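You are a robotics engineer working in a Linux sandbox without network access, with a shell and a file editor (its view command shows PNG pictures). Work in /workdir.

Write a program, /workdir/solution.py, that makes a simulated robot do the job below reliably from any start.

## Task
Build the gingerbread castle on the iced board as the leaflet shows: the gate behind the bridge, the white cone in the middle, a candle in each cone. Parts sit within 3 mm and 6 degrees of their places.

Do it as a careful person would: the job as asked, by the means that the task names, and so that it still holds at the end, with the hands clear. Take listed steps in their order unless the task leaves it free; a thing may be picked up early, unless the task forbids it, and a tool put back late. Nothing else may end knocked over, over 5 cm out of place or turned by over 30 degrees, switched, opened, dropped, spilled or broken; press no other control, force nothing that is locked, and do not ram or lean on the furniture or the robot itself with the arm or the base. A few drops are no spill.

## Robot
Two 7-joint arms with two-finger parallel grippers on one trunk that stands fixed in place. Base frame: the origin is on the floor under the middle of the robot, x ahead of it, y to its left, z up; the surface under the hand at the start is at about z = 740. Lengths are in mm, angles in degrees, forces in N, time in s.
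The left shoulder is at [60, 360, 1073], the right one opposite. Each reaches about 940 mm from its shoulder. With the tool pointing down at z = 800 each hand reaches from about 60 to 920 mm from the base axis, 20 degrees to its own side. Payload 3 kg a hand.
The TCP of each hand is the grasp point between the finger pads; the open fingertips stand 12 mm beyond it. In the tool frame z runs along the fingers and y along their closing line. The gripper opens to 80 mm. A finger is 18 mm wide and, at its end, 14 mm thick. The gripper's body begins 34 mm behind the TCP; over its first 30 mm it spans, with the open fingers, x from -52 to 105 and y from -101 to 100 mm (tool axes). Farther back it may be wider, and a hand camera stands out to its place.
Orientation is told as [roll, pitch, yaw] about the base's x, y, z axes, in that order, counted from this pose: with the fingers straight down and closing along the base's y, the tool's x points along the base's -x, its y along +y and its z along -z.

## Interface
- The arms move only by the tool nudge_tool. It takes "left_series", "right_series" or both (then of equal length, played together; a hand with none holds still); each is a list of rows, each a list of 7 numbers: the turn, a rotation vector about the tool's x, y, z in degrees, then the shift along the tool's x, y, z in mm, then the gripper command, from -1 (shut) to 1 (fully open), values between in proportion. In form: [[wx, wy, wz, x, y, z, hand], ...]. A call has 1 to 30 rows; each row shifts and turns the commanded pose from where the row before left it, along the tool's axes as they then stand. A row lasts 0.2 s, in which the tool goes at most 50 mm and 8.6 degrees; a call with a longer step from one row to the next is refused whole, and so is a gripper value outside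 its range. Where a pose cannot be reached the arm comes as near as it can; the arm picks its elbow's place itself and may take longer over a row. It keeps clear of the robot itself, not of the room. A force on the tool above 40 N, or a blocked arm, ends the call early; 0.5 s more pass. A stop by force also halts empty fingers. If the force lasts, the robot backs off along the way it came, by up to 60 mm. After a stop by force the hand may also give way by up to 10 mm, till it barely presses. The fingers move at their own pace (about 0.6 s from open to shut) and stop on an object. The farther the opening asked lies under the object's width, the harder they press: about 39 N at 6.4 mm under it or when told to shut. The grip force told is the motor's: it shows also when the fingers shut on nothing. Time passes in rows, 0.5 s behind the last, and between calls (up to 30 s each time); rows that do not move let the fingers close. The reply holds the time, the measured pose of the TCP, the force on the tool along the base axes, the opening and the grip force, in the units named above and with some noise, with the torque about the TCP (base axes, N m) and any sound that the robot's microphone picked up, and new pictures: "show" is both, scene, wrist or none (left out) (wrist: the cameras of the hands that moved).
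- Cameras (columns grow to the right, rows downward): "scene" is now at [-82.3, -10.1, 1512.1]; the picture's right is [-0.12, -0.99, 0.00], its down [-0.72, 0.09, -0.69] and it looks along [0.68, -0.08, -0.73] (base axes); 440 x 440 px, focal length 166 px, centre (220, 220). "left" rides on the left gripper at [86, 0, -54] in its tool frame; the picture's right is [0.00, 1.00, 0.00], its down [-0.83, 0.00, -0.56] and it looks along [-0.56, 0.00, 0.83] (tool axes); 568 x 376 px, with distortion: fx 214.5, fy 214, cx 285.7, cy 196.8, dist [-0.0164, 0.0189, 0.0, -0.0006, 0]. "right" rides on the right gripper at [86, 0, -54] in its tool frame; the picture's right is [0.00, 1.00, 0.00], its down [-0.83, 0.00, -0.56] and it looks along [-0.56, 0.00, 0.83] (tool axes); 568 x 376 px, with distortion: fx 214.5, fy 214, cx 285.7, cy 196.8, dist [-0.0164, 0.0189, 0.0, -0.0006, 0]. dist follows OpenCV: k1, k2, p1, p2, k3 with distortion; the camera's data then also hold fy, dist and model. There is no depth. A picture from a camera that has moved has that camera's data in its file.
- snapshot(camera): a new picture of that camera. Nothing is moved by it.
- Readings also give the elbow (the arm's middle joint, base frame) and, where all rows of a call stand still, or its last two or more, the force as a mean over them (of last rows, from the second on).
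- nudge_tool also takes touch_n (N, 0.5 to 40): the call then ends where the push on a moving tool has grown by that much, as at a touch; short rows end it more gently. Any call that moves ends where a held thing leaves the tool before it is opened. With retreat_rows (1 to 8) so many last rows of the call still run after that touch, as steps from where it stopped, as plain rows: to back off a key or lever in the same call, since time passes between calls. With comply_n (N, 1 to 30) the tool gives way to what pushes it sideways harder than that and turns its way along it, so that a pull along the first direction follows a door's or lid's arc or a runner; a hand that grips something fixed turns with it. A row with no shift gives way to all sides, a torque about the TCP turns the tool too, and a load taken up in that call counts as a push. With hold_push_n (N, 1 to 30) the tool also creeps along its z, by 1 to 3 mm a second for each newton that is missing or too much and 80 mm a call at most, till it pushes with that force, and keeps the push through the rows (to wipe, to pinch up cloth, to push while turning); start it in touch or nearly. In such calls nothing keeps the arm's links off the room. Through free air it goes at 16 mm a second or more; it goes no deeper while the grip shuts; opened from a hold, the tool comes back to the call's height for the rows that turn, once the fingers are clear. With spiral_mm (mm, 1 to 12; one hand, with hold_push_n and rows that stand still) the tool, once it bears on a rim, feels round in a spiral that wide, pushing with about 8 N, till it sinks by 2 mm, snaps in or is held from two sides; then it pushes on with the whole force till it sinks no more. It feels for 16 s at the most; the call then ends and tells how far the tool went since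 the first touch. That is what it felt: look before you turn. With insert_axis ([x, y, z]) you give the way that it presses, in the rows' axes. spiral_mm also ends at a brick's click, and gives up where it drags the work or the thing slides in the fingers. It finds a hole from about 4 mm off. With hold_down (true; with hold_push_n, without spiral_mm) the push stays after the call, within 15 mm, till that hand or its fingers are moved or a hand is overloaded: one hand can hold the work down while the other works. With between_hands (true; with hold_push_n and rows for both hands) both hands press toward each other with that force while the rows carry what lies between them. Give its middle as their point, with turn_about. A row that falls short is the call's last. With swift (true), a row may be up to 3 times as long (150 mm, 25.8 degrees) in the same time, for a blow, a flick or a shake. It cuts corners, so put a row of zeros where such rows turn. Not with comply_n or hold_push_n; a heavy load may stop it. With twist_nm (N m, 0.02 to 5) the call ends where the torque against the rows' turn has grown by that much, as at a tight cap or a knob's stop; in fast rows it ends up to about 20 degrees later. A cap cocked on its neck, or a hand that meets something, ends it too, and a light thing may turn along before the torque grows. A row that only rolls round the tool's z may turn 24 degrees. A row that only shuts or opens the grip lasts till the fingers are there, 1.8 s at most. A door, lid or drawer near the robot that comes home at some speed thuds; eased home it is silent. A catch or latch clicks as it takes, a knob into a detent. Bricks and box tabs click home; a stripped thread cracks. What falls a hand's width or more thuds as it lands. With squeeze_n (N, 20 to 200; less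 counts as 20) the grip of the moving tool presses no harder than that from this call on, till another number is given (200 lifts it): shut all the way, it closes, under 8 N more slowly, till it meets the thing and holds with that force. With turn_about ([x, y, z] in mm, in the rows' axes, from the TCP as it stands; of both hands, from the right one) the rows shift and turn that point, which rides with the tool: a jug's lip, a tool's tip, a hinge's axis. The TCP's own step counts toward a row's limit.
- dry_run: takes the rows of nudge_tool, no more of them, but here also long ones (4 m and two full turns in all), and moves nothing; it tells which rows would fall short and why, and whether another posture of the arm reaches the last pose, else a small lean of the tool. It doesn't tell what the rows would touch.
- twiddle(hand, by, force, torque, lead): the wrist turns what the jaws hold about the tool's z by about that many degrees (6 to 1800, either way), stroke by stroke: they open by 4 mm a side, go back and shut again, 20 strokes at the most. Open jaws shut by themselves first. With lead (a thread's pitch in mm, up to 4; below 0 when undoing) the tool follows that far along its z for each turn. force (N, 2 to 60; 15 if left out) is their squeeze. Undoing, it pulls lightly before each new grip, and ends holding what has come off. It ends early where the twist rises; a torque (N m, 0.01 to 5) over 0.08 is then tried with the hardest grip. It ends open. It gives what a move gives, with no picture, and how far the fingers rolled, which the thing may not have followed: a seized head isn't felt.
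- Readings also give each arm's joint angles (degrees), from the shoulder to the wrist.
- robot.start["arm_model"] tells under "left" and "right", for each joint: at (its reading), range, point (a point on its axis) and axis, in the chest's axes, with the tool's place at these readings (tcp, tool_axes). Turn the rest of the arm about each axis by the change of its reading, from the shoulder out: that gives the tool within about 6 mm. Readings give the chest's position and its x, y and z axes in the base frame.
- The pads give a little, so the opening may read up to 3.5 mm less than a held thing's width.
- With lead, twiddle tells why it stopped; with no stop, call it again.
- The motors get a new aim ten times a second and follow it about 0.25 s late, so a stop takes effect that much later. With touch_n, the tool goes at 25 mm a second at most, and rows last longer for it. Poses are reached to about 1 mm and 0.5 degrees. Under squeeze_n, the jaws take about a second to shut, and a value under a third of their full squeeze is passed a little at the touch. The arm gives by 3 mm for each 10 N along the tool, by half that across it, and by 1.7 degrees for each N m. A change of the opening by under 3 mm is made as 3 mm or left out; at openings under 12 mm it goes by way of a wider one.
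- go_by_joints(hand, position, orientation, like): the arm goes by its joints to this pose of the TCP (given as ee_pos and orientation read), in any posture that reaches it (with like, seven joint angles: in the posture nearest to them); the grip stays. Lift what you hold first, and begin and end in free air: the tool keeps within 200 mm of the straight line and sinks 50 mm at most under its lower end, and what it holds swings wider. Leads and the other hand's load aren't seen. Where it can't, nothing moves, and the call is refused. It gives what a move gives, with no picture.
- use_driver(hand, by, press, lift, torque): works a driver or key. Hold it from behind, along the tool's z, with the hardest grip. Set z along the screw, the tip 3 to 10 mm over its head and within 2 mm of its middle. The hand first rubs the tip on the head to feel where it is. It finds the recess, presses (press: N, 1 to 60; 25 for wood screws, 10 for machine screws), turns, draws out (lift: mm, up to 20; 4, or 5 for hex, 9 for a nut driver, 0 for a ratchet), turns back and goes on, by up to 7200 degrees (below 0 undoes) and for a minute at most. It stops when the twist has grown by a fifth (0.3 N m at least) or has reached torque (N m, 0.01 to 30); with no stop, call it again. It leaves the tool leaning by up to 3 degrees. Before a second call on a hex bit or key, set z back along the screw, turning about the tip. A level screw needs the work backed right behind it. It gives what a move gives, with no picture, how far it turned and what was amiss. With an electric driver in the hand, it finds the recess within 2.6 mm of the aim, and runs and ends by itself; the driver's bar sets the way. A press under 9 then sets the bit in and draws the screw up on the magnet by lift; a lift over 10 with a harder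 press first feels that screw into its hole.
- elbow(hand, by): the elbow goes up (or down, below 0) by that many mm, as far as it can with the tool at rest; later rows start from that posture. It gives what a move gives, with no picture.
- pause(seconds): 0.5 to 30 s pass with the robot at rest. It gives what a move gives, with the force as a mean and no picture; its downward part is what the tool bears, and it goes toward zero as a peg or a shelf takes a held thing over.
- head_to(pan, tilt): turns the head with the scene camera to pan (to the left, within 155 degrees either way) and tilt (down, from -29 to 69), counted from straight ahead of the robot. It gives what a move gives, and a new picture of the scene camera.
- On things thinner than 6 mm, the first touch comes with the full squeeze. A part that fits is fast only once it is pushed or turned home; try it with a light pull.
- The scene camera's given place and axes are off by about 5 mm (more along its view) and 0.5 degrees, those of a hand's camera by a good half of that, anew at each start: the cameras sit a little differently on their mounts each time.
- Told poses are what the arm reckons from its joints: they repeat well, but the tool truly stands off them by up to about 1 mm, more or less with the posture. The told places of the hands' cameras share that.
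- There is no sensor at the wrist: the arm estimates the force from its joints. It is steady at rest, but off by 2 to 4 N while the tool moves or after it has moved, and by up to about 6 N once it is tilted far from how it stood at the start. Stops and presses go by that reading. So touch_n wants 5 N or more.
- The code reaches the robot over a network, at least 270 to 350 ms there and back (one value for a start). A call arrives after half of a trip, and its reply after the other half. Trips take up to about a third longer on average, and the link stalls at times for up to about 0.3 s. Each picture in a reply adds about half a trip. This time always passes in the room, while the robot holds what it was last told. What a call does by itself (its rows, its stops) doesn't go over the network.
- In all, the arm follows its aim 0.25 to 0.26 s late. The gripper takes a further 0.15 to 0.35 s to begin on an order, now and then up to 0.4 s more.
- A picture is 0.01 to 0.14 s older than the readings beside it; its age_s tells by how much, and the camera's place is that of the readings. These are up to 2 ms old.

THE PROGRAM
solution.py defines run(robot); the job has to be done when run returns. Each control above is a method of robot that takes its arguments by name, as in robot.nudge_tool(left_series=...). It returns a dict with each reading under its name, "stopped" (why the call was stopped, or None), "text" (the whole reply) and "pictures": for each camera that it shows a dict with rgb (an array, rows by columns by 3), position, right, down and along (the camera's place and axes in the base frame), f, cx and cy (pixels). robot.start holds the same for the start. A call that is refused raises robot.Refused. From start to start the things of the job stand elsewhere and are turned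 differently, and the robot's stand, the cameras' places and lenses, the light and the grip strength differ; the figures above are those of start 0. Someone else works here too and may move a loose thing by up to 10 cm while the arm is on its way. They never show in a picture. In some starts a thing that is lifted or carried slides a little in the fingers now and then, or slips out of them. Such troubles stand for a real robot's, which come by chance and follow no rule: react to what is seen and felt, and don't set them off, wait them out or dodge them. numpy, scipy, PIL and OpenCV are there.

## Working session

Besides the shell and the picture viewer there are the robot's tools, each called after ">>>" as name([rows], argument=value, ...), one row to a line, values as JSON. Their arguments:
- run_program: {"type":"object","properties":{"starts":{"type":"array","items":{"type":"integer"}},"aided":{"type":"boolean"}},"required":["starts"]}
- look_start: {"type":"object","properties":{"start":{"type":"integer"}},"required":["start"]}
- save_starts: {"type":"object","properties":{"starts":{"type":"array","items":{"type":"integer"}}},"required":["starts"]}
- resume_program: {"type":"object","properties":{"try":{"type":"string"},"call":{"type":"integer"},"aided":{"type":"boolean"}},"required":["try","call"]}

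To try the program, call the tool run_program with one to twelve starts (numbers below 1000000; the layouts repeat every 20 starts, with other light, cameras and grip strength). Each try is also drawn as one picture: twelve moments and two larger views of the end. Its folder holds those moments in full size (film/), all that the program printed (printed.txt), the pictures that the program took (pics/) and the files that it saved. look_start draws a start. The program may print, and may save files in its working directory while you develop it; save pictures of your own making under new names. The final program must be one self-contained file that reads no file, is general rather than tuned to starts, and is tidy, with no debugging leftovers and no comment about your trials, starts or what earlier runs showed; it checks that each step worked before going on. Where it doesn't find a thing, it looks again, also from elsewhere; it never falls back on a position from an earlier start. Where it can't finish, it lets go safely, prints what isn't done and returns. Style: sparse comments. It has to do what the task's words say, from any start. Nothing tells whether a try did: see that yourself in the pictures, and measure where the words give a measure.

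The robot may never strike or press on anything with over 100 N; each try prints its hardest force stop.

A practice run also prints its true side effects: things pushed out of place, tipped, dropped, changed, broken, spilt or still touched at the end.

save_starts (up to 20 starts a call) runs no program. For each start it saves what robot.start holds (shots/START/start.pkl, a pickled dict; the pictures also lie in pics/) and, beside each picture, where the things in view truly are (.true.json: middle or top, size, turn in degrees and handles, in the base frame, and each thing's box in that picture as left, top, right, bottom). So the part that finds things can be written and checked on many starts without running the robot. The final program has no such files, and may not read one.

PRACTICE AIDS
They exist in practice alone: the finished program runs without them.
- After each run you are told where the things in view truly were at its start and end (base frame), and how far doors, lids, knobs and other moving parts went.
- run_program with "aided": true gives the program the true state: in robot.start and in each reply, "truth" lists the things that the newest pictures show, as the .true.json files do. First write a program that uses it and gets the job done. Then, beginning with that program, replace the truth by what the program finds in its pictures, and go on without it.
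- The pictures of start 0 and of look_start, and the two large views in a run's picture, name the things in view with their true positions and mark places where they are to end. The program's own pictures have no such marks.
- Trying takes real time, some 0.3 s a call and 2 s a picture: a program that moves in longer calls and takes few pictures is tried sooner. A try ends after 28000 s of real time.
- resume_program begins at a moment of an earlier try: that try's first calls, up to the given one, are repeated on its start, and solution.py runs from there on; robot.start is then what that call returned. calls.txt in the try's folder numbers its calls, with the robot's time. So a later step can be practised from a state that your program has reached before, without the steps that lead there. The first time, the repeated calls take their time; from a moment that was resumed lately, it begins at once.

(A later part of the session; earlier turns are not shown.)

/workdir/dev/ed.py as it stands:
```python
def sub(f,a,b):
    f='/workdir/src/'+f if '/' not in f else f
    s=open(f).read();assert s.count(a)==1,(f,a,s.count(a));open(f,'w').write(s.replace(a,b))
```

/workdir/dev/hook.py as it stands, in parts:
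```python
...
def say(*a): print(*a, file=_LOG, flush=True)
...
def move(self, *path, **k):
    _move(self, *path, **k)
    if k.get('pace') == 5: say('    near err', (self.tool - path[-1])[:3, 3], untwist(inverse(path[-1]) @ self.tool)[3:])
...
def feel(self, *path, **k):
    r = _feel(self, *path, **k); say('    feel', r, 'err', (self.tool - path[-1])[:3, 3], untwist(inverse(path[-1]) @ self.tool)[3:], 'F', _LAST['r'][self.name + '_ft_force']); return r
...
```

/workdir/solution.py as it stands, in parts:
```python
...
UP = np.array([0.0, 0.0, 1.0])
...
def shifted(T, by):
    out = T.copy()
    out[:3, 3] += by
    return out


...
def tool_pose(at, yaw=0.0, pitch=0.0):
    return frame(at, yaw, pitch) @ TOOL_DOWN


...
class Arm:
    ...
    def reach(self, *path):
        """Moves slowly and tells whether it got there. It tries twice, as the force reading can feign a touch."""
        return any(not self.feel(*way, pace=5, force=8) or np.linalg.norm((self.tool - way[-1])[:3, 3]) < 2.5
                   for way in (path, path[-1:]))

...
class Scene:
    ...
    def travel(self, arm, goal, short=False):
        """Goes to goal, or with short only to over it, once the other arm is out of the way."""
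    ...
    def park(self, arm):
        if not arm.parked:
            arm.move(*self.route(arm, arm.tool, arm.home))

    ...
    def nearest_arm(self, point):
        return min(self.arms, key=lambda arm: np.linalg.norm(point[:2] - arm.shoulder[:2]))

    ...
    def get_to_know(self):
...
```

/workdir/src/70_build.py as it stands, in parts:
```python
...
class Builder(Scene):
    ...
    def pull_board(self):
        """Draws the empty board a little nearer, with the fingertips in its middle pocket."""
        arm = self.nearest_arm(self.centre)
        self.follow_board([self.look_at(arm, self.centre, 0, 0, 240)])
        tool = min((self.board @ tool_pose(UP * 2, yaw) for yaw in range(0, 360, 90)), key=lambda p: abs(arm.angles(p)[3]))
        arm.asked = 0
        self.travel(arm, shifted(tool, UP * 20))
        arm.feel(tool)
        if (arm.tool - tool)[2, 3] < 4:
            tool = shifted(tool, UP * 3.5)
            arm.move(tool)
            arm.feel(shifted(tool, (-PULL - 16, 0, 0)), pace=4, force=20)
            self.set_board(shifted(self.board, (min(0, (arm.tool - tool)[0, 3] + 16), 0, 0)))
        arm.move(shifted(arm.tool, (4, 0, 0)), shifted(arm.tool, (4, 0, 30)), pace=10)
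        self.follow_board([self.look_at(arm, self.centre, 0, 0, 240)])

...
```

```bash
cd /workdir; cat src/60_plan.py src/65_scene.py
```

```text
# ---------------------------------------------------------------- planning

PITCHES = (0, 10, -10, 20, -20, 30, -30, 42, -42, 52, -52)
SIDE_PITCHES = (-75, -90, -108, 108)


@dataclasses.dataclass
class Handling:
    """How a kind of part is gripped and set in."""
    count: int
    width: float
    heights: tuple
    symmetry: int
    entry: float
    before: float
    after: float
    yaws: tuple = (0,)
    offsets: tuple = (0,)
    lean: float = 52
    slack: float = 0
    socket: float = 0
    pushes: tuple = (6, 8)
    play: tuple = (2, 2, 2, 5, 5, 3)
    perch: int = 16
    leeway: float = 2.5
    good: float = 0.8
    sideways: tuple = ((), (), 0)

    def tools(self, heights, pitches, offsets):
        return [tool_pose((0, 0, height), yaw) @ frame((offset, 0, 0), pitch=pitch)
                for height, pitch, yaw, offset in itertools.product(heights, pitches, self.yaws, offsets)]

    def grasps(self):
        return self.tools(self.heights, [pitch for pitch in PITCHES if abs(pitch) <= self.lean], self.offsets)

    def side_grasps(self):
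        """The grasps on a lying part; they leave its top free."""
        heights, pitches, out = self.sideways
        return [tool for pitch in pitches for tool in self.tools(heights, [pitch], [-np.sign(pitch) * out])]

    def turns(self):
        return [frame(yaw=360 * k / self.symmetry) for k in range(self.symmetry)]


PANEL = dict(width=6, heights=(46,), symmetry=2, entry=87, before=28, after=15, lean=30, slack=34, socket=18,
             play=(2, 0.7, 1.5, 0.7, 1.5, 0.7))
PARTS = {
    "keep": Handling(1, 48, (83,), 4, 6, 70, 62, sideways=((16, 36), SIDE_PITCHES, 14)),
    "tower": Handling(4, 36, (63,), 1, 6, 58, 50, yaws=(0, 90, 180, 270), sideways=((13, 25), SIDE_PITCHES, 9)),
    "wall": Handling(3, **PANEL),
    "gate": Handling(1, **PANEL),
    "bridge": Handling(1, 30, (18, 21.2), 2, 6, 48, 37, yaws=(90,), offsets=(0, 6, -6, 10, -10), slack=4, pushes=(5, 5)),
    "pink cone": Handling(4, 32, (18, 21.2), 24, 8, 45, 44),
    "white cone": Handling(1, 32, (18, 21.2), 24, 8, 45, 44),
    "candle": Handling(5, 6, (33,), 24, 14, 24, 20, socket=13, play=(1.5, 1.5, 0.5, 5, 5, 3), perch=0, leeway=6.5, good=0.5,
                       sideways=((3,), (-90, 108), 13.5)),
}


class Place:
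    """Where a part belongs in the castle's frame, and the places that carry it."""

    def __init__(self, step, kind, at, yaw=0, on=()):
        self.step, self.kind, self.pose, self.on = step, kind, frame(at, yaw), on
        self.thing, self.close_ups, self.redone = None, [], 0


def leaflet():
    floor = -UP * POCKET_DEPTH
    keep = Place(1, "keep", floor)
    towers = [Place(2, "tower", at + floor, 90 * k) for k, at in enumerate(CORNERS)]
    panels = [Place(3, "wall" if k else "gate", (CORNERS[k] + CORNERS[k - 3]) / 2, 90 * k, (towers[k], towers[k - 3]))
              for k in range(4)]
    cones = [Place(5, "pink cone", t.pose[:3, 3] + UP * 85, on=(t,)) for t in towers]
    cones.append(Place(5, "white cone", floor + UP * 105, on=(keep,)))
    candles = [Place(6, "candle", c.pose[:3, 3] + UP * 36, on=(c,)) for c in cones]
    return [keep, *towers, *panels, Place(4, "bridge", BRIDGE_AT + floor), *cones, *candles]


def gap_between(shape, pose, others, limit=12.0):
    """The least distance, up to limit, from a shape to others; below zero where they overlap."""
    points, gap = apply(pose, shape.probes), limit
    for other, place in others:
        near = np.linalg.norm(points - apply(place, other.middle), axis=1) < other.radius + 25
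        if near.any():
            gap = min(gap, other.distance(place, points[near]).min(),
                      shape.distance(pose, apply(place, other.probes)).min())
        if gap < -30:
            break
    return gap


def has_room(thing, others):
    return gap_between(*thing.body, [t.body for t in others]) > -min(2, PARTS[thing.kind].width / 6)


def hand_gap(tool, opening, others):
    """As gap_between, also to the trays; away from the fingers their rims count."""
    hand = hand_shape(round(opening))
    corners = apply(tool, hand.corners)
    floor = TRAY + 14 * (hand.corners[:, 2] < -30)
    return min((corners[:, 2] - floor).min() + 1.5, gap_between(hand, tool, others))


@dataclasses.dataclass
class Stance:
    """A part's pose, the tool's pose on it, and how far over that the hand has to let go."""
    cost: float
    pose: np.ndarray = None
    tool: np.ndarray = None
    short: float = 0.0


def room_for(tool, opening, others, slack):
    """The least rise, up to slack, that keeps the hand clear, and the gap then."""
    rise, gap = 0.0, hand_gap(tool, opening, others)
    while gap < 2.5 and rise + 2.5 - gap <= slack:
        rise = min(slack, rise + max(2.6 - gap, 1))
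        gap = hand_gap(shifted(tool, UP * rise), opening, others)
    return rise, gap


def stance(arm, part, pose, grasp, opening, others, slack=0, below=np.inf):
    """The best of a part's equal poses for one grasp."""
    best = Stance(below)
    poses = [pose @ turn for turn in part.turns]
    efforts = [arm.effort(p @ grasp) for p in poses]
    for k in np.argsort(efforts):
        if efforts[k] >= best.cost:
            break
        rise, gap = room_for(poses[k] @ grasp, opening, others, slack)
        cost = efforts[k] + 0.1 * rise + 0.7 * max(0, 8 - gap)
        if gap >= 2.5 and cost < best.cost:
            best = Stance(cost, poses[k], poses[k] @ grasp, rise)
    return best if best.pose is not None else Stance(np.inf)


@dataclasses.dataclass
class Transfer:
    cost: float
    arm: Arm = None
    thing: Thing = None
    grasp: int = 0
    pick: Stance = None
    put: Stance = None
    place: Place = None
    seat: np.ndarray = None
    then: "Transfer" = None
    setbacks: int = 0


def plan_transfer(arms, thing, targets, others, burden, below=np.inf):
    """The best way for one arm to take a thing to one of the target poses."""
    part, best = PARTS[thing.kind], Transfer(below)
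    for (k, grasp), arm in itertools.product(enumerate(part.side_grasps if thing.lying else part.grasps), arms):
        extra = burden(arm, thing, k) + abs(grasp[:2, 3]).sum() / 10 + 4 * max(0, grasp[2, 3] - part.heights[0])
        efforts = (min(arm.effort(p @ turn @ grasp) for p in poses for turn in part.turns) for poses in ([thing.pose], targets))
        if extra + (first := next(efforts)) >= best.cost or extra + first + (second := next(efforts)) >= best.cost:
            continue
        pick = stance(arm, part, thing.pose, grasp, part.before, others, 0, best.cost - extra - second)
        for target in targets if pick.pose is not None else ():
            put = stance(arm, part, target, grasp, part.after, others, part.slack, best.cost - extra - pick.cost)
            if put.pose is not None:
                best = Transfer(extra + pick.cost + put.cost, arm, thing, k, pick, put)
    return best if best.arm else Transfer(np.inf)


# ---------------------------------------------------------------- keeping track of things

SURVEY = ((0, -5, 310), (-60, 20, 290), (60, 10, 290), (-45, -5, 260), (100, 0, 260), (0, 28, 260))
FAMILIES = (["keep"], ["tower"], ["wall", "gate"], ["white cone", "pink cone"], ["bridge"], ["candle"])
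RESTING = (0.8, 0.8, 0.6, 0.4, 0.4, 1)


class Scene:
    """Knows where the board and the parts are, and moves the hands about to find that out."""

    def __init__(self, robot):
        self.robot = robot
        self.arms = [Arm(robot, name) for name in ("right", "left")]
        self.places = leaflet()
        self.board = self.room = None
        self.unfound = collections.Counter()
        self.things, self.sites, self.trays, self.sockets, self.traces, self.unchecked = [], [], [], [], [], []

    @property
    def loose(self):
        return [t for t in self.things if not t.place]

    def bodies(self, but=None):
        return [t.body for t in self.things if t is not but]

    def obstacles(self, but=None):
        return self.bodies(but) + [(BOARD, self.board)] + [(RIMS, tray) for tray in self.trays]

    @property
    def centre(self):
        return apply(self.board, BOARD_MIDDLE)

    def set_board(self, pose):
        for thing in self.things:
            if thing.place:
                thing.pose = pose @ inverse(self.board) @ thing.pose
        self.board = pose

    def forget(self, thing):
        self.things.remove(thing)
        if thing.place:
            thing.place.thing = None

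    def held(self, thing):
        return any(arm.load is thing for arm in self.arms)

    def lose(self, thing):
        if not self.held(thing):
            self.forget(thing)
            self.traces.append(thing.middle)

    def lacking(self):
        known = collections.Counter(t.kind for t in self.things)
        return collections.Counter({kind: part.count for kind, part in PARTS.items()}) - known

    def route(self, arm, start, goal):
        """Poses from start to goal that keep the hand and its load above all things and off the door."""
        points = hand_shape(80).corners
        if arm.load:
            points = np.vstack([points, apply(arm.hold, arm.load.shape.corners) + (0, 0, 12)])
        a, b = start[:2, 3], goal[:2, 3]
        top = TRAY + max([64] + [SHAPES[kind].height for kind in self.lacking()])
        for thing in self.things:
            at = thing.middle[:2]
            nearest = a + (b - a) * np.clip((at - a) @ (b - a) / ((b - a) @ (b - a) + 1e-6), 0, 1)
            if thing is not arm.load and np.linalg.norm(at - nearest) < (170 if thing.place else 270):
                top = max(top, thing.top)
        z = top + 25 - min((points @ p[2, :3]).min() for p in arm.between(start, goal, 999, 15) + [start])
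        ends = [at_height(p, max(z, p[2, 3])) for p in (start, goal)]
        path = ends
        for aside in range(20, 200, 20):
            way = [p for leg in zip(path, path[1:]) for p in arm.between(*leg, 25)]
            if min(map(self.room.gap, way)) > min(20, *map(self.room.gap, ends)) - 3:
                break
            path = [ends[0], *(shifted(p, (-aside / 3, -aside, 0)) for p in ends), ends[1]]
        return (path if start[2, 3] < z - 3 else path[1:]) + ([goal] if goal[2, 3] < z else [])

    def travel(self, arm, goal, short=False):
        """Goes to goal, or with short only to over it, once the other arm is out of the way."""
        self.make_way(arm)
        path = self.route(arm, arm.tool, goal)
        top = max(p[2, 3] for p in path)
        if path[0][2, 3] > arm.tool[2, 3] and np.allclose(path[0][:2], arm.tool[:2]):
            arm.move(path.pop(0))
        arm.straighten()
        down = len(path) > 1 and goal[2, 3] < top - 25
        arm.move(*(path[:-1] if down else path))
        arm.straighten()
        if down and not short:
            arm.move(goal)

    def park(self, arm):
        if not arm.parked:
            arm.move(*self.route(arm, arm.tool, arm.home))

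    def make_way(self, arm):
        for other in self.arms:
            if other is not arm:
                self.park(other)

    def look_at(self, arm, target, turn, pitch, distance):
        """A view of target from about that side, steepness and distance, as the reach allows."""
        for share, k in itertools.product((1, 0.5, 0), sorted(range(7, -10, -1), key=abs)):
            yaw = arm.bearing(target) + share * turn * arm.side * (1 - 0.1 * max(k, 0))
            pose = camera_pose(target, distance + 8 * k, yaw, pitch - 6 * k)
            pose = at_height(pose, max(p[2, 3] for p in self.route(arm, pose, pose)))
            pose = shifted(pose, (0, min(0, self.room.gap(pose) - 30), 0))
            if arm.effort(pose) < arm.STRAIN:
                if arm.load is None:
                    self.make_way(arm)
                    self.rise(arm)
                    arm.asked = 80
                self.travel(arm, pose)
                return arm.look()
        raise Trouble("a place to look at is out of reach")

    def rise(self, arm):
        clear = self.route(arm, arm.tool, arm.tool)[0]
        if clear[2, 3] > arm.tool[2, 3] + 10:
            arm.move(clear)

    def nearest_arm(self, point):
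        return min(self.arms, key=lambda arm: np.linalg.norm(point[:2] - arm.shoulder[:2]))

    def find_board(self):
        pictures = self.robot.start["pictures"]
        views = [View(pictures["scene"], told_pose(pictures["scene"]))]
        views += [View(pictures[arm.name], arm.tool @ arm.mount, NEUTRAL, arm.tool, arm.opening) for arm in self.arms]
        turns = [(0, 50), (-25, 45), (25, 45), (0, 65), (0, 35)]
        while True:
            self.board, score = spot_board(views[0], (600, 0), 440)
            if score < 0.4:
                self.board, score = max((spot_board(v, (600, 0), 440) for v in views), key=lambda found: found[1])
            if score >= 0.4:
                break
            if not turns:
                raise Trouble("the board was not found")
            pan, down = turns.pop(0)
            picture = self.robot.head_to(pan=pan, tilt=down)["pictures"]["scene"]
            views[0] = View(picture, told_pose(picture))
        self.room = Room(views, self.centre)
        for arm in self.arms:
            arm.room = self.room

    def calibrate(self, arm):
        """Finds how the camera sits on the hand, and its colour cast, from the board and the finger pads."""
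        for turns in ((60, 0, -60), (-45, 10, 45), (30, -10, -70)):
            views = [self.look_at(arm, self.centre, turn, -5 if abs(turn) > 20 else -15, 240) for turn in turns]
            icing = np.vstack([v.rgb[v.maps["icing"] > 0.8] for v in views])
            if len(icing) < 5000:
                continue
            balance = np.median(chroma(icing), axis=1) - GREEN, np.median(icing.mean(1))
            for view in views:
                view.set_balance(balance)
            guess, _ = spot_board(views[1], self.centre, 160)
            fit = Fit(views, [(BOARD, guess)], (20, 20, 0.3, 0.05, 0.05, 5), self.bodies(),
                      (10, 10, 6, 4, 2.5, 2, 2), lens_sigma=(4, 4, 6, 0.7, 0.7, 0.7))
            self.set_board(upright(fit.pose, ICING))
            if fit.share > 0.55:
                arm.mount, arm.balance = arm.mount @ fit.lens, balance
                return
        raise Trouble(f"the {arm.name} camera could not be set by the board")

    def refit(self, views, thing, sigma=(20, 20, 0.02, 0.02, 0.02, 20), reaches=(4, 2.5, 2), but=None):
        if PARTS[thing.kind].symmetry > 4 and not thing.lying:
            sigma = (*sigma[:5], 0.01)
        return Fit(views, [thing.body], sigma, self.obstacles(but or thing), reaches, thing.level)

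    def settle(self, views, thing):
        """Fits a roughly known loose thing to the views, at rest on the table, a tray or the icing."""
        guesses, sigma = [thing], (20, 20, 1.5, 0.02, 0.02, 20)
        if thing.lying:
            guesses, sigma = [thing, Thing(thing.kind, end_for_end(thing.kind, thing.pose))], (20, 20, 5, 3, 8, 20)
        fit = max((self.refit(views, guess, sigma, reaches, thing) for guess in guesses
                   for reaches in ((4, 2.5, 2), (12, 8, 4, 2.5, 2))), key=lambda fit: fit.share)
        thing.pose = fit.pose
        if thing.lying:
            return fit
        floor = min((TABLE, TRAY, ICING), key=lambda z: abs(z - thing.foot) - 2 * (z == TRAY))
        thing.pose = shifted(thing.pose, UP * (floor - thing.foot))
        fit = self.refit(views, thing)
        thing.pose = fit.pose
        return fit

    def search_places(self, views):
        """Adds the lacking things that have fallen into their places, all the way or not."""
        for place in self.places:
            if self.lacking()[place.kind] and not place.thing and all(p.thing for p in place.on):
                seat, part = self.board @ place.pose, PARTS[place.kind]
                fits = [self.refit(views, Thing(place.kind, shifted(seat, UP * z)), part.play, (5, 3, 2))
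                        for z in range(0, max(part.perch, part.entry - 20) + 1, 4)]
                fit = max(fits, key=lambda fit: fit.share)
                thing = Thing(place.kind, fit.pose)
                if fit.plain and has_room(thing, self.loose):
                    self.things.append(thing)
                    if np.linalg.norm((fit.pose - seat)[:3, 3]) < 4:
                        thing.pose, thing.place, place.thing = seat, place, thing
                        self.unchecked.append(place)

    def search_kinds(self, space, kinds, lying):
        """Adds the lacking things of one shape that show in the space, standing or lying."""
        shape, symmetry, trials, found = SHAPES[kinds[0]], PARTS[kinds[0]].symmetry, [], []
        rests = [frame(yaw=yaw) for yaw in ([0] if symmetry > 4 else range(0, 180 if symmetry == 2 else 90, 6))]
        if lying:
            rests = [frame(UP * (PARTS[kinds[0]].width / 2 + z), yaw, 90) for yaw in range(0, 180, 6) for z in (0, 12)]
        for pose in space.candidates(shape.solids[0], rests, self.bodies()):
            if gap_between(shape, pose, self.bodies()) > -6:
                thing = Thing(identify(space.views, kinds[0], pose, self.bodies())[0], pose)
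                trials.append((thing, self.settle(space.views, thing)))
        for thing, fit in sorted(trials, key=lambda trial: -trial[1].share):
            plain = fit.plain and (fit.share > 0.5 or not lying)
            if self.lacking().keys() & kinds and plain and has_room(thing, self.things):
                self.things.append(thing)
                found.append(thing)
        return found

    def search(self, views, centre):
        """Adds the lacking things that show in the views; gives them, and those of them that are unclear."""
        space, found, unsure = Search(views, centre, self.board), [], []
        for lying, kinds in itertools.product((False, True), FAMILIES):
            if not lying or PARTS[kinds[0]].side_grasps and len(self.sites) == 2:
                while self.lacking().keys() & kinds and (more := self.search_kinds(space, kinds, lying)):
                    found += more
        for thing in found:
            thing.pose = self.refit(views, thing).pose
            thing.kind, thing.pose, sure = identify(views, thing.kind, thing.pose, self.bodies(thing))
            if not sure:
                unsure.append(thing)
        counts = collections.Counter(t.kind for t in self.things)
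        return found, unsure + [t for t in found if counts[t.kind] > PARTS[t.kind].count]

    def review(self, views, but=None):
        """Forgets the things that should show plainly in the views and do not."""
        gone = []
        for thing in self.things:
            near = [v for v in views if np.linalg.norm(thing.middle - v.eye) < 380 and v.sees(thing.middle[None], (), 20)]
            colour, area = presence(near, *thing.body, self.obstacles(thing))
            if thing is not but and area > 40 and colour < 0.25:
                fit = self.refit(near, thing, RESTING, (3, 2))
                if fit.extent > 25 and fit.share < 0.15:
                    gone.append(thing)
        for thing in gone:
            self.lose(thing)
        return gone

    def survey(self, centre):
        """Looks round centre from three sides, and from more while things there are unclear."""
        arm, views, found = self.nearest_arm(centre), [], []
        for side in SURVEY:
            views.append(self.look_at(arm, np.r_[centre[:2], ICING], *side))
            if len(views) >= 3:
                for thing in found:
                    self.forget(thing)
                self.review(views)
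                self.search_places(views)
                found, unsure = self.search(views, centre)
                if not unsure:
                    break
        tray, score = spot_tray(views, centre, self.bodies())
        if score > 0.25 + 0.2 * (len(self.trays) > 1):
            self.trays = [other for other in self.trays if np.linalg.norm((other - tray)[:3, 3]) > 250] + [tray]
        return found

    def get_to_know(self):
        if not self.sites:
            self.find_board()
        for arm in self.arms[len(self.sites):]:
            self.calibrate(arm)
            site = self.centre + (0, 315 * arm.side, 0)
            self.sockets += [(t.kind, t.pose) for t in self.survey(site) if PARTS[t.kind].socket]
            self.sites.append(site)

    def find_lacking(self):
        """Looks where things were last seen, then all over the table."""
        for centre in [*self.traces[::-1][:2], self.centre, *self.sites]:
            if self.lacking():
                self.survey(centre)
        self.traces, self.unfound = [], self.lacking()
        if self.unfound:
            raise Trouble("not found: " + ", ".join(self.unfound))

    def follow_board(self, views):
        def fit_at(pose, sigma, reaches):
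            castle = [(t.shape, pose @ inverse(self.board) @ t.pose) for t in self.things if t.place]
            return Fit(views, [(BOARD, pose), *castle], sigma, [t.body for t in self.loose], reaches)
        fit = fit_at(upright(self.board, ICING), (0.7, 0.7, 0.5, 0.08, 0.08, 0.15), (3, 2, 2))
        if fit.share < 0.4:
            guesses = [self.board] + [spot_board(v, self.centre, 180)[0] for v in views]
            fits = [fit_at(upright(g, ICING), (8, 8, 0.5, 0.08, 0.08, 4), (12, 10, 6, 4, 2.5, 2)) for g in guesses]
            best = max(fits, key=lambda fit: fit.share)
            if best.share > 0.45:
                fit = best
            elif fit.share < max(0.22, best.share - 0.05):
                raise Trouble("the board is not where it was")
        self.set_board(fit.pose)

    def verify(self, thing, views, marks):
        """Tells if a placed part sits straight and, with marks, is the right one and way round; else notes how it is."""
        part, seated = PARTS[thing.kind], self.refit(views, thing, RESTING, (3, 2))
        guesses = [(shifted(thing.pose, UP * z), part.play) for z in range(0, part.perch + 1, 4)]
        if thing.kind == "bridge":
            guesses += [(thing.pose @ frame((0, 1.5 * s, 3), roll=8 * s), (0.7, 0.7, 0.5, 1, 1, 1)) for s in (1, -1)]
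        free = max((self.refit(views, Thing(thing.kind, pose), sigma, (5, 3, 2), thing) for pose, sigma in guesses),
                   key=lambda fit: fit.support)
        off = np.linalg.norm(apply(free.pose, thing.shape.middle) - thing.middle)
        turn = np.linalg.norm(untwist(inverse(thing.pose) @ free.pose)[3:])
        askew = max(off / 3, turn / 6) > (part.good if thing.place.redone < 2 else 1)
        kind, pose, sure = identify(views, thing.kind, thing.pose, self.obstacles(thing))
        sure &= kind not in ("wall", "gate")  # in the castle their faces show only at a graze
        if askew and free.support > 1.2 * seated.support + 6 and free.share > max(0.35, seated.share + 0.05):
            thing.pose = free.pose
        elif marks and sure and (kind != thing.kind or not np.allclose(pose, thing.pose)):
            thing.kind, thing.pose = kind, pose
        else:
            return True
        thing.place.redone += 1
        thing.place.thing = thing.place = None
        return False

    def inspect(self):
        """Looks at the castle from three sides for parts that are gone or sit wrong; new ones are checked closer."""
        arm = self.nearest_arm(self.centre)
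        views = [self.look_at(arm, self.board[:3, 3] + UP * 50, *side) for side in ((0, 0, 270), (-65, 10, 270), (65, 10, 270))]
        self.follow_board(views)
        self.review(views)
        new, self.unchecked, wrong = self.unchecked, [], []
        for place in self.places[::-1]:
            if place.thing and not any(other.thing and place in other.on for other in self.places):
                if not self.verify(place.thing, views + place.close_ups * (place in new), place in new):
                    wrong.append(place.kind)
        if wrong:
            raise Trouble("not sitting right: " + ", ".join(wrong))
```

```bash
cd /workdir; grep -h "stop " runs/022*/log.txt | head -20; cat dev/hook.py
```

```text
    stop right stopped in row 13 (right hand): touch [] [-0.7, 1.3, 1.5] t=986 [ 452.1 -319.9  780.5] open 23.9
    stop right stopped in row 8 (right hand): touch [] [-1.7, 0.6, 2.5] t=1150 [ 417.6 -355.8  764.6] open 23.9


# ================================================================ development logging
import resource, pickle, time, os, traceback
np.set_printoptions(precision=1, suppress=True, linewidth=200)
_LOG = open('log.txt', 'w'); _N = [0, 0]; _B = []; _LAST = {}
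def say(*a): print(*a, file=_LOG, flush=True)
def _truth(kind, at):
    names = {'keep': 'big ginger', 'tower': 'grooved', 'panel': 'panel', 'bridge': 'bridge', 'pink cone': 'pink', 'white cone': 'white', 'candle': 'candle', 'board': 'board'}
    ts = [t for t in _LAST.get('truth') or [] if names[kind] in t['name']]
    if not ts: return ''
    t = min(ts, key=lambda t: np.linalg.norm(np.array(t['centre']) - at))
    return 'T(d%s yaw%g tilt%g)' % (np.array(t['centre']) - at, t['yaw'], t['tilt'])
_send = Arm.send
class _Spy:
    def __init__(s, r): s._r = r; s.n = 0
    def __getattr__(s, k):
        f = getattr(s._r, k)
        if k in ('start', 'Refused'): return f
        def g(**a):
            s.n += 1; r = f(**a); _LAST['raw'] = r; return r
        return g
def send(self, rows, **o):
    try: r = _send(self, rows, **o); _N[0] += 1
    except Trouble:
        r = _LAST['raw']; say('    SLIP call', self.robot.n, self.tool[:3, 3], np.array(self.angles(self.tool)[:3]), 't=%.0f' % r['clock'], r['stopped'], [l for l in r['text'].split('\n') if 'sound' in l.lower()]); raise
    if r.get('truth') and o.get('show'): _LAST['truth'] = r['truth']
    _LAST['r'] = r
    extra = [l for l in r['text'].split('\n') if any(w in l.lower() for w in ('sound', 'hear', 'short', 'reach', 'thud'))]
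    if r['stopped'] or extra: say('    stop', self.name, str(r['stopped']).split('; the commanded')[0].replace('the force on the tool changed by as much as was asked','touch'), extra, r[self.name + '_ft_force'], 't=%.0f' % r['clock'], self.tool[:3, 3], 'open', self.opening)
    return r
Arm.send = send
_look = Arm.look
def look(self):
    v = _look(self); _N[1] += 1; b = _B[0]; r = _LAST['r']
    os.makedirs('v', exist_ok=True)
    pickle.dump(dict(pic=r['pictures'][self.name], arm=self.name, tool=self.tool, mount=self.mount, bal=self.balance, opening=self.opening, board=b.board, truth=r.get('truth'), trays=b.trays, sockets=b.sockets,
                     things=[(t.kind, t.pose, b.places.index(t.place) if t.place else None, t is self.load) for t in b.things], clock=r['clock']), open('v/%03d.pkl' % _N[1], 'wb'))
    say('  look', _N[1], self.name, self.tool[:3, 3], np.array(self.angles(self.tool)[:3]), 'open %.1f t=%.0f' % (self.opening, r['clock']), 'elb', np.array(r[self.name + '_elbow']).round())
    return v
Arm.look = look
_fit = Fit.__init__; _QUIET = [0]
def fit(self, views, bodies, *a, **k):
    _fit(self, views, bodies, *a, **k); shape = bodies[0][0]
    if not _QUIET[0]:
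        kind = 'board' if shape is BOARD else [n for n, s in SHAPES.items() if s is shape][0].replace('wall', 'panel').replace('gate', 'panel')
        at = apply(self.pose, shape.middle + ((0, 0, -6) if kind == 'board' else 0))
        say('      fit', kind, self.shift, 'q%.2f n%d' % (self.share, self.extent), 'sd', self.doubt, _truth(kind, at), *(['lens', untwist(self.lens)] if k.get('lens_sigma') else []))
Fit.__init__ = fit
_search = Builder.search
def search(self, *a, **k):
    _QUIET[0] += 1; t = time.process_time()
    try: r = _search(self, *a, **k)
    finally: _QUIET[0] -= 1
    say('  search %.1fs' % (time.process_time() - t), [(t.kind, *map(int, t.pose[:3, 3]), int(heading(t.pose[:, 0])), int(tilt(t.pose))) for t in r[0]], 'unsure', [t.kind for t in r[1]])
    return r
Builder.search = search
_review = Builder.review
def review(self, *a, **k):
    _QUIET[0] += 1
    try: r = _review(self, *a, **k)
    finally: _QUIET[0] -= 1
    if r: say('  GONE', [(t.kind, t.pose[:3, 3]) for t in r])
    return r
Builder.review = review
_plan = Builder.plan
def save(b):
    os.makedirs('s', exist_ok=True)
    pickle.dump(dict(board=b.board, room=vars(b.room), sites=b.sites, trays=b.trays, traces=b.traces, arms=[(a.mount, a.balance, a.asked) for a in b.arms],
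        things=[(t.kind, t.pose, b.places.index(t.place) if t.place else None) for t in b.things], sockets=b.sockets), open('s/%07.1f.pkl' % _LAST['r']['clock'], 'wb'))
_move = Arm.move
def move(self, *path, **k):
    _move(self, *path, **k)
    if k.get('pace') == 5: say('    near err', (self.tool - path[-1])[:3, 3], untwist(inverse(path[-1]) @ self.tool)[3:])
Arm.move = move
def plan(self, place):
    t = time.process_time(); save(self); p = _plan(self, place); d = p.place
    say('PLAN', self.places.index(place), place.kind, p.arm.name, 'direct' if d else 'RAISE %s g%d %s' % (p.then.place is not None, p.then.grasp, np.array(p.then.arm.angles(p.then.pick.tool))) if p.then else 'RELAY', 'cost %.1f' % p.cost, 'grasp', p.grasp, np.array(p.arm.angles(p.pick.tool)[1:3]), np.array(p.arm.angles(p.put.tool)[1:3]), 'short %.1f' % p.put.short, '%.1fs' % (time.process_time() - t))
    return p
Builder.plan = plan
_feel = Arm.feel
def feel(self, *path, **k):
    r = _feel(self, *path, **k); say('    feel', r, 'err', (self.tool - path[-1])[:3, 3], untwist(inverse(path[-1]) @ self.tool)[3:], 'F', _LAST['r'][self.name + '_ft_force']); return r
Arm.feel = feel
_fl = Builder.follow_load
def fl(self, arm, view):
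    h = arm.hold; _QUIET[0] += 1
    try: _fl(self, arm, view)
    finally: _QUIET[0] -= 1
    if h is not arm.hold: say('    SLID', arm.load.kind, untwist(inverse(h) @ arm.hold))
    Fit([view], [arm.load.body], HELD, self.obstacles(arm.load), (3, 2))
Builder.follow_load = fl
_vf = Builder.verify
def vf(self, thing, views, marks):
    P, pl = thing.pose, thing.place; _QUIET[0] += 1
    try: r = _vf(self, thing, views, marks)
    finally: _QUIET[0] -= 1
    if not thing.place: say('  ASKEW', self.places.index(pl), thing.kind, untwist(inverse(P) @ thing.pose), _truth(thing.kind.replace('wall', 'panel').replace('gate', 'panel'), apply(P, thing.shape.middle)))
    return r
Builder.verify = vf
_sp = Builder.search_places
def sp(self, views):
    n = len(self.things); _QUIET[0] += 1
    try: _sp(self, views)
    finally: _QUIET[0] -= 1
    for t in self.things[n:]: say('  ADOPT', t.kind, t.pose[:3, 3], t.place is not None)
Builder.search_places = sp
_tr = Trouble.__init__
def tr(self, *a): say('TROUBLE', *a, 'call', _B[0].robot.n); _tr(self, *a)
Trouble.__init__ = tr
_init = Builder.__init__
def init(self, robot): _init(self, _Spy(robot)); _B.append(self)
Builder.__init__ = init
_run = run
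def run(robot):
    try: _run(robot)
    except Exception: say(traceback.format_exc()); print(traceback.format_exc()[-600:])
    print('calls', _N, 'clock', _LAST['r']['clock'], 'cpu %.0f' % time.process_time(), 'MB', resource.getrusage(resource.RUSAGE_SELF).ru_maxrss // 1024)
```

```bash
cd /workdir; grep -h -B2 -A3 "feel" runs/022*/log.txt | grep -v "fit " | head -50; ls runs/024_start17; cat runs/024_start17/calls.txt | tail -40
```

```text
    feel False err [-0.1  0.2 -0. ] [ 0.1 -0.2 -0.1] F [0.6, 1.5, 0.5]
  look 2 right [ 450.2 -360.8  777.1] [-0.1 -0.2 45. ] open 23.9 t=820 elb [ 228. -366. 1353.]
--
    feel False err [-0.  -0.1 -0.4] [ 0.1 -0.3 -0.1] F [0.4, 1.2, 0.9]
  look 7 right [ 450.5 -360.2  776.7] [-0.1 -0.3 45.1] open 23.9 t=860 elb [ 228. -373. 1353.]
--
    feel False err [-0.3 -0.3  0.7] [-0.  -0.  -0.1] F [-0.2, 0.8, 0.1]
  look 12 right [ 455.2 -320.9  777.7] [  0.  -10.   45.2] open 23.8 t=904 elb [ 238. -352. 1347.]
--
    feel False err [-0.1 -0.5  0.4] [-0.   0.3 -0.1] F [0.4, 0.6, 0.7]
  look 17 right [ 444.7 -400.7  777.3] [ 0.  -9.7 45.1] open 23.9 t=948 elb [ 231. -384. 1350.]
--
    feel False err [ 0.5 -0.2 -0.2] [ 0.1 -0.  -0. ] F [0.8, 1.7, 0.9]
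  look 19 right [ 685.9 -162.5  931.3] [-0.1 -9.7 54.6] open 5.9 t=964 elb [ 264. -328. 1326.]
    feel False err [0.1 0.  0.4] [ 0.1  0.  -0. ] F [0.4, 1.7, 1.1]
    near err [-0.5  0.  -0.4] [-0.3  0.3  0.1]
    feel False err [0.4 0.1 2. ] [ 0.2  0.  -0. ] F [-0.3, 0.5, 3.3]
  look 20 right [ 685.9 -162.1  960.6] [  0.1 -10.2  54.5] open 20.0 t=974 elb [ 253. -330. 1335.]
PLAN 17 candle right direct cost 3.0 grasp 1 [10. 45.] [10.  69.6] short 0.0 0.3s
--
    stop right stopped in row 13 (right hand): touch [] [-0.7, 1.3, 1.5] t=986 [ 452.1 -319.9  780.5] open 23.9
    feel True err [0.6 0.6 3.5] [0.1 0.1 0.3] F [-0.7, 1.3, 1.5]
    feel False err [ 0.2 -0.2  3.4] [0.2 0.  0.3] F [-0.5, 1.5, 8.1]
  look 22 right [ 451.7 -320.7  780.4] [-0.3 10.  44.7] open 23.9 t=988 elb [ 229. -355. 1352.]
--
    feel False err [ 0.1 -0.7  0.2] [-0.3  0.1  0.4] F [-0.1, 0.5, 0.4]
  look 24 right [ 564.3 -184.5  935. ] [ 0.2 10.1 69.2] open 5.9 t=1004 elb [ 200. -324. 1366.]
    feel False err [-0.2 -0.1  0.1] [ 0.4 -0.  -0.1] F [-0.5, 1.0, 0.6]
    near err [-0.3  0.4  0. ] [-0.1  0.1 -0.1]
    feel False err [ 0.2  0.2 -0.5] [-0.1  0.1 -0.1] F [-0.5, 1.2, 1.3]
  look 25 right [ 565.3 -184.4  960.2] [ 0.2 10.1 69.7] open 20.0 t=1014 elb [ 188. -325. 1371.]
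PLAN 15 candle right direct cost 3.0 grasp 2 [-10.  45.] [-10.   54.6] short 0.0 0.2s
--
    feel False err [-0.4 -0.2  0.4] [-0.   0.1 -0.1] F [-0.8, 1.3, 1.1]
  look 27 right [ 438.8 -439.8  777.2] [ 0.1 -9.9 45.1] open 23.9 t=1028 elb [ 228. -394. 1351.]
--
    feel False err [-1.   0.3 -0.5] [-0.2 -0.  -0.3] F [-0.3, 1.6, 1.1]
  look 29 right [664.  -41.7 931. ] [ 0.1 -9.9 54.9] open 5.9 t=1046 elb [ 265. -275. 1313.]
    feel False err [ 0.3  0.2 -0.1] [0.  0.2 0. ] F [-0.3, 1.1, 0.4]
    near err [0.5 0.4 0.2] [0.1 0.2 0. ]
    feel False err [-0.4 -0.1  1.5] [-0.2 -0.2  0. ] F [-0.8, 1.1, 3.1]
  look 30 right [664.6 -42.1 959.3] [  0.2 -10.1  54.5] open 20.0 t=1057 elb [ 256. -279. 1321.]
PLAN 16 candle right direct cost 3.0 grasp 2 [-10.  15.] [-9.9 69.6] short 0.0 0.2s
--
    feel False err [-0.4  0.9  0.5] [0.  0.  0.1] F [0.2, 1.0, 1.3]
  look 32 right [ 433.7 -478.7  777.5] [  0.  -10.   14.9] open 23.9 t=1071 elb [ 230. -413. 1347.]
--
    feel False err [-0.4 -0.2 -0.2] [ 0.3 -0.1 -0. ] F [-0.2, 1.5, 0.1]
  look 34 right [543.4 -62.3 931.7] [ -0.2 -10.1  69.7] open 5.9 t=1087 elb [ 192. -302. 1366.]
    feel False err [0.5 0.1 0.4] [-0.1  0.5  0.1] F [0.2, 1.4, 0.1]
calls.txt
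film
film.png
log.txt
pics
printed.txt
solution.py
v
26 61.9 s nudge_tool
27 66.4 s nudge_tool
28 67.4 s nudge_tool
29 71.0 s nudge_tool
30 72.0 s nudge_tool
31 76.7 s nudge_tool
32 78.2 s go_by_joints
33 79.2 s nudge_tool
34 90.1 s nudge_tool
35 93.3 s nudge_tool
36 94.3 s nudge_tool
37 97.8 s nudge_tool
38 99.1 s go_by_joints
39 100.9 s nudge_tool
40 104.0 s nudge_tool
41 105.6 s nudge_tool
42 107.2 s nudge_tool
43 110.4 s nudge_tool
44 111.4 s nudge_tool
45 111.9 s dry_run
46 115.3 s nudge_tool
47 117.1 s nudge_tool
48 120.3 s nudge_tool
49 121.7 s nudge_tool
50 123.1 s nudge_tool
51 127.6 s nudge_tool
52 127.9 s dry_run
53 131.6 s nudge_tool
54 133.3 s nudge_tool
55 137.1 s nudge_tool
56 138.5 s nudge_tool
57 139.9 s nudge_tool
58 143.9 s nudge_tool
59 144.1 s dry_run
60 148.0 s nudge_tool
61 149.8 s nudge_tool
62 152.8 s nudge_tool
63 154.2 s nudge_tool
64 155.6 s nudge_tool
65 159.4 s nudge_tool
```

```bash
cd /workdir; grep -h -A14 "RAISE" runs/022*/log.txt | grep -v "fit " | head -50
```

```text
PLAN 19 candle right RAISE True g4 [-27.7  28.1  22.8 108.7] cost 65.3 grasp 0 [ 15.3 176.1] [-35.  55.] short 0.0 4.5s
  look 40 right [ 418.5 -355.4  793.8] [  0.   15.3 176.2] open 23.9 t=1144 elb [ 222. -403. 1353.]
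    feel False err [-0.3  0.6 -0.2] [0.2 0.  0. ] F [-0.4, 0.7, 1.1]
  look 41 right [ 417.4 -355.4  770.4] [ -0.1  15.3 175.8] open 23.9 t=1148 elb [ 240. -418. 1339.]
    stop right stopped in row 8 (right hand): touch [] [-1.7, 0.6, 2.5] t=1150 [ 417.6 -355.8  764.6] open 23.9
    feel True err [ 0.2 -0.4  2.2] [-0.1  0.   0. ] F [-1.7, 0.6, 2.5]
  look 42 right [ 454.1  -23.2 1006.5] [ -0.1 -35.   55.2] open 4.9 t=1167 elb [  85. -322. 1396.]
TROUBLE the candle is not seen in the hand call 177
  look 43 right [ 454.1  -23.2 1006.5] [ -0.1 -35.   55.2] open 4.9 t=1171 elb [  85. -322. 1396.]
    SLID candle [ 0.1  0.  -0.4 -0.   1.9  0. ]
```

```bash
cd /workdir; python3 - <<'E'
import sys; sys.path.insert(0,'dev')
from ed import sub
sub('src/70_build.py', """        arm.feel(tool)
        if (arm.tool - tool)[2, 3] < 4:
            tool = shifted(tool, UP * 3.5)
""", """        arm.reach(tool)
        if (arm.tool - tool)[2, 3] < 6:
            tool = shifted(arm.tool, UP)
""")
E
cat > dev/r3.py <<'E'
def run(robot):
    b = Builder(robot); b.get_to_know(); b.begun = True
    b.pull_board(); say('board', b.centre)
    a = b.nearest_arm(b.centre); a.asked = 0
    T = b.board @ tool_pose((0, 45, 5), 0); T = tool_pose(T[:3, 3], 0)
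    b.travel(a, shifted(T, UP * 20)); a.feel(T, pace=1); say('icing', a.tool[:3, 3]); a.move(shifted(a.tool, UP * 40))
    b.park(a)
    print(_LAST['r']['clock'])
E
cat src/[0-9]*.py dev/hook.py dev/r3.py > solution.py
```

```text
(no output)
```

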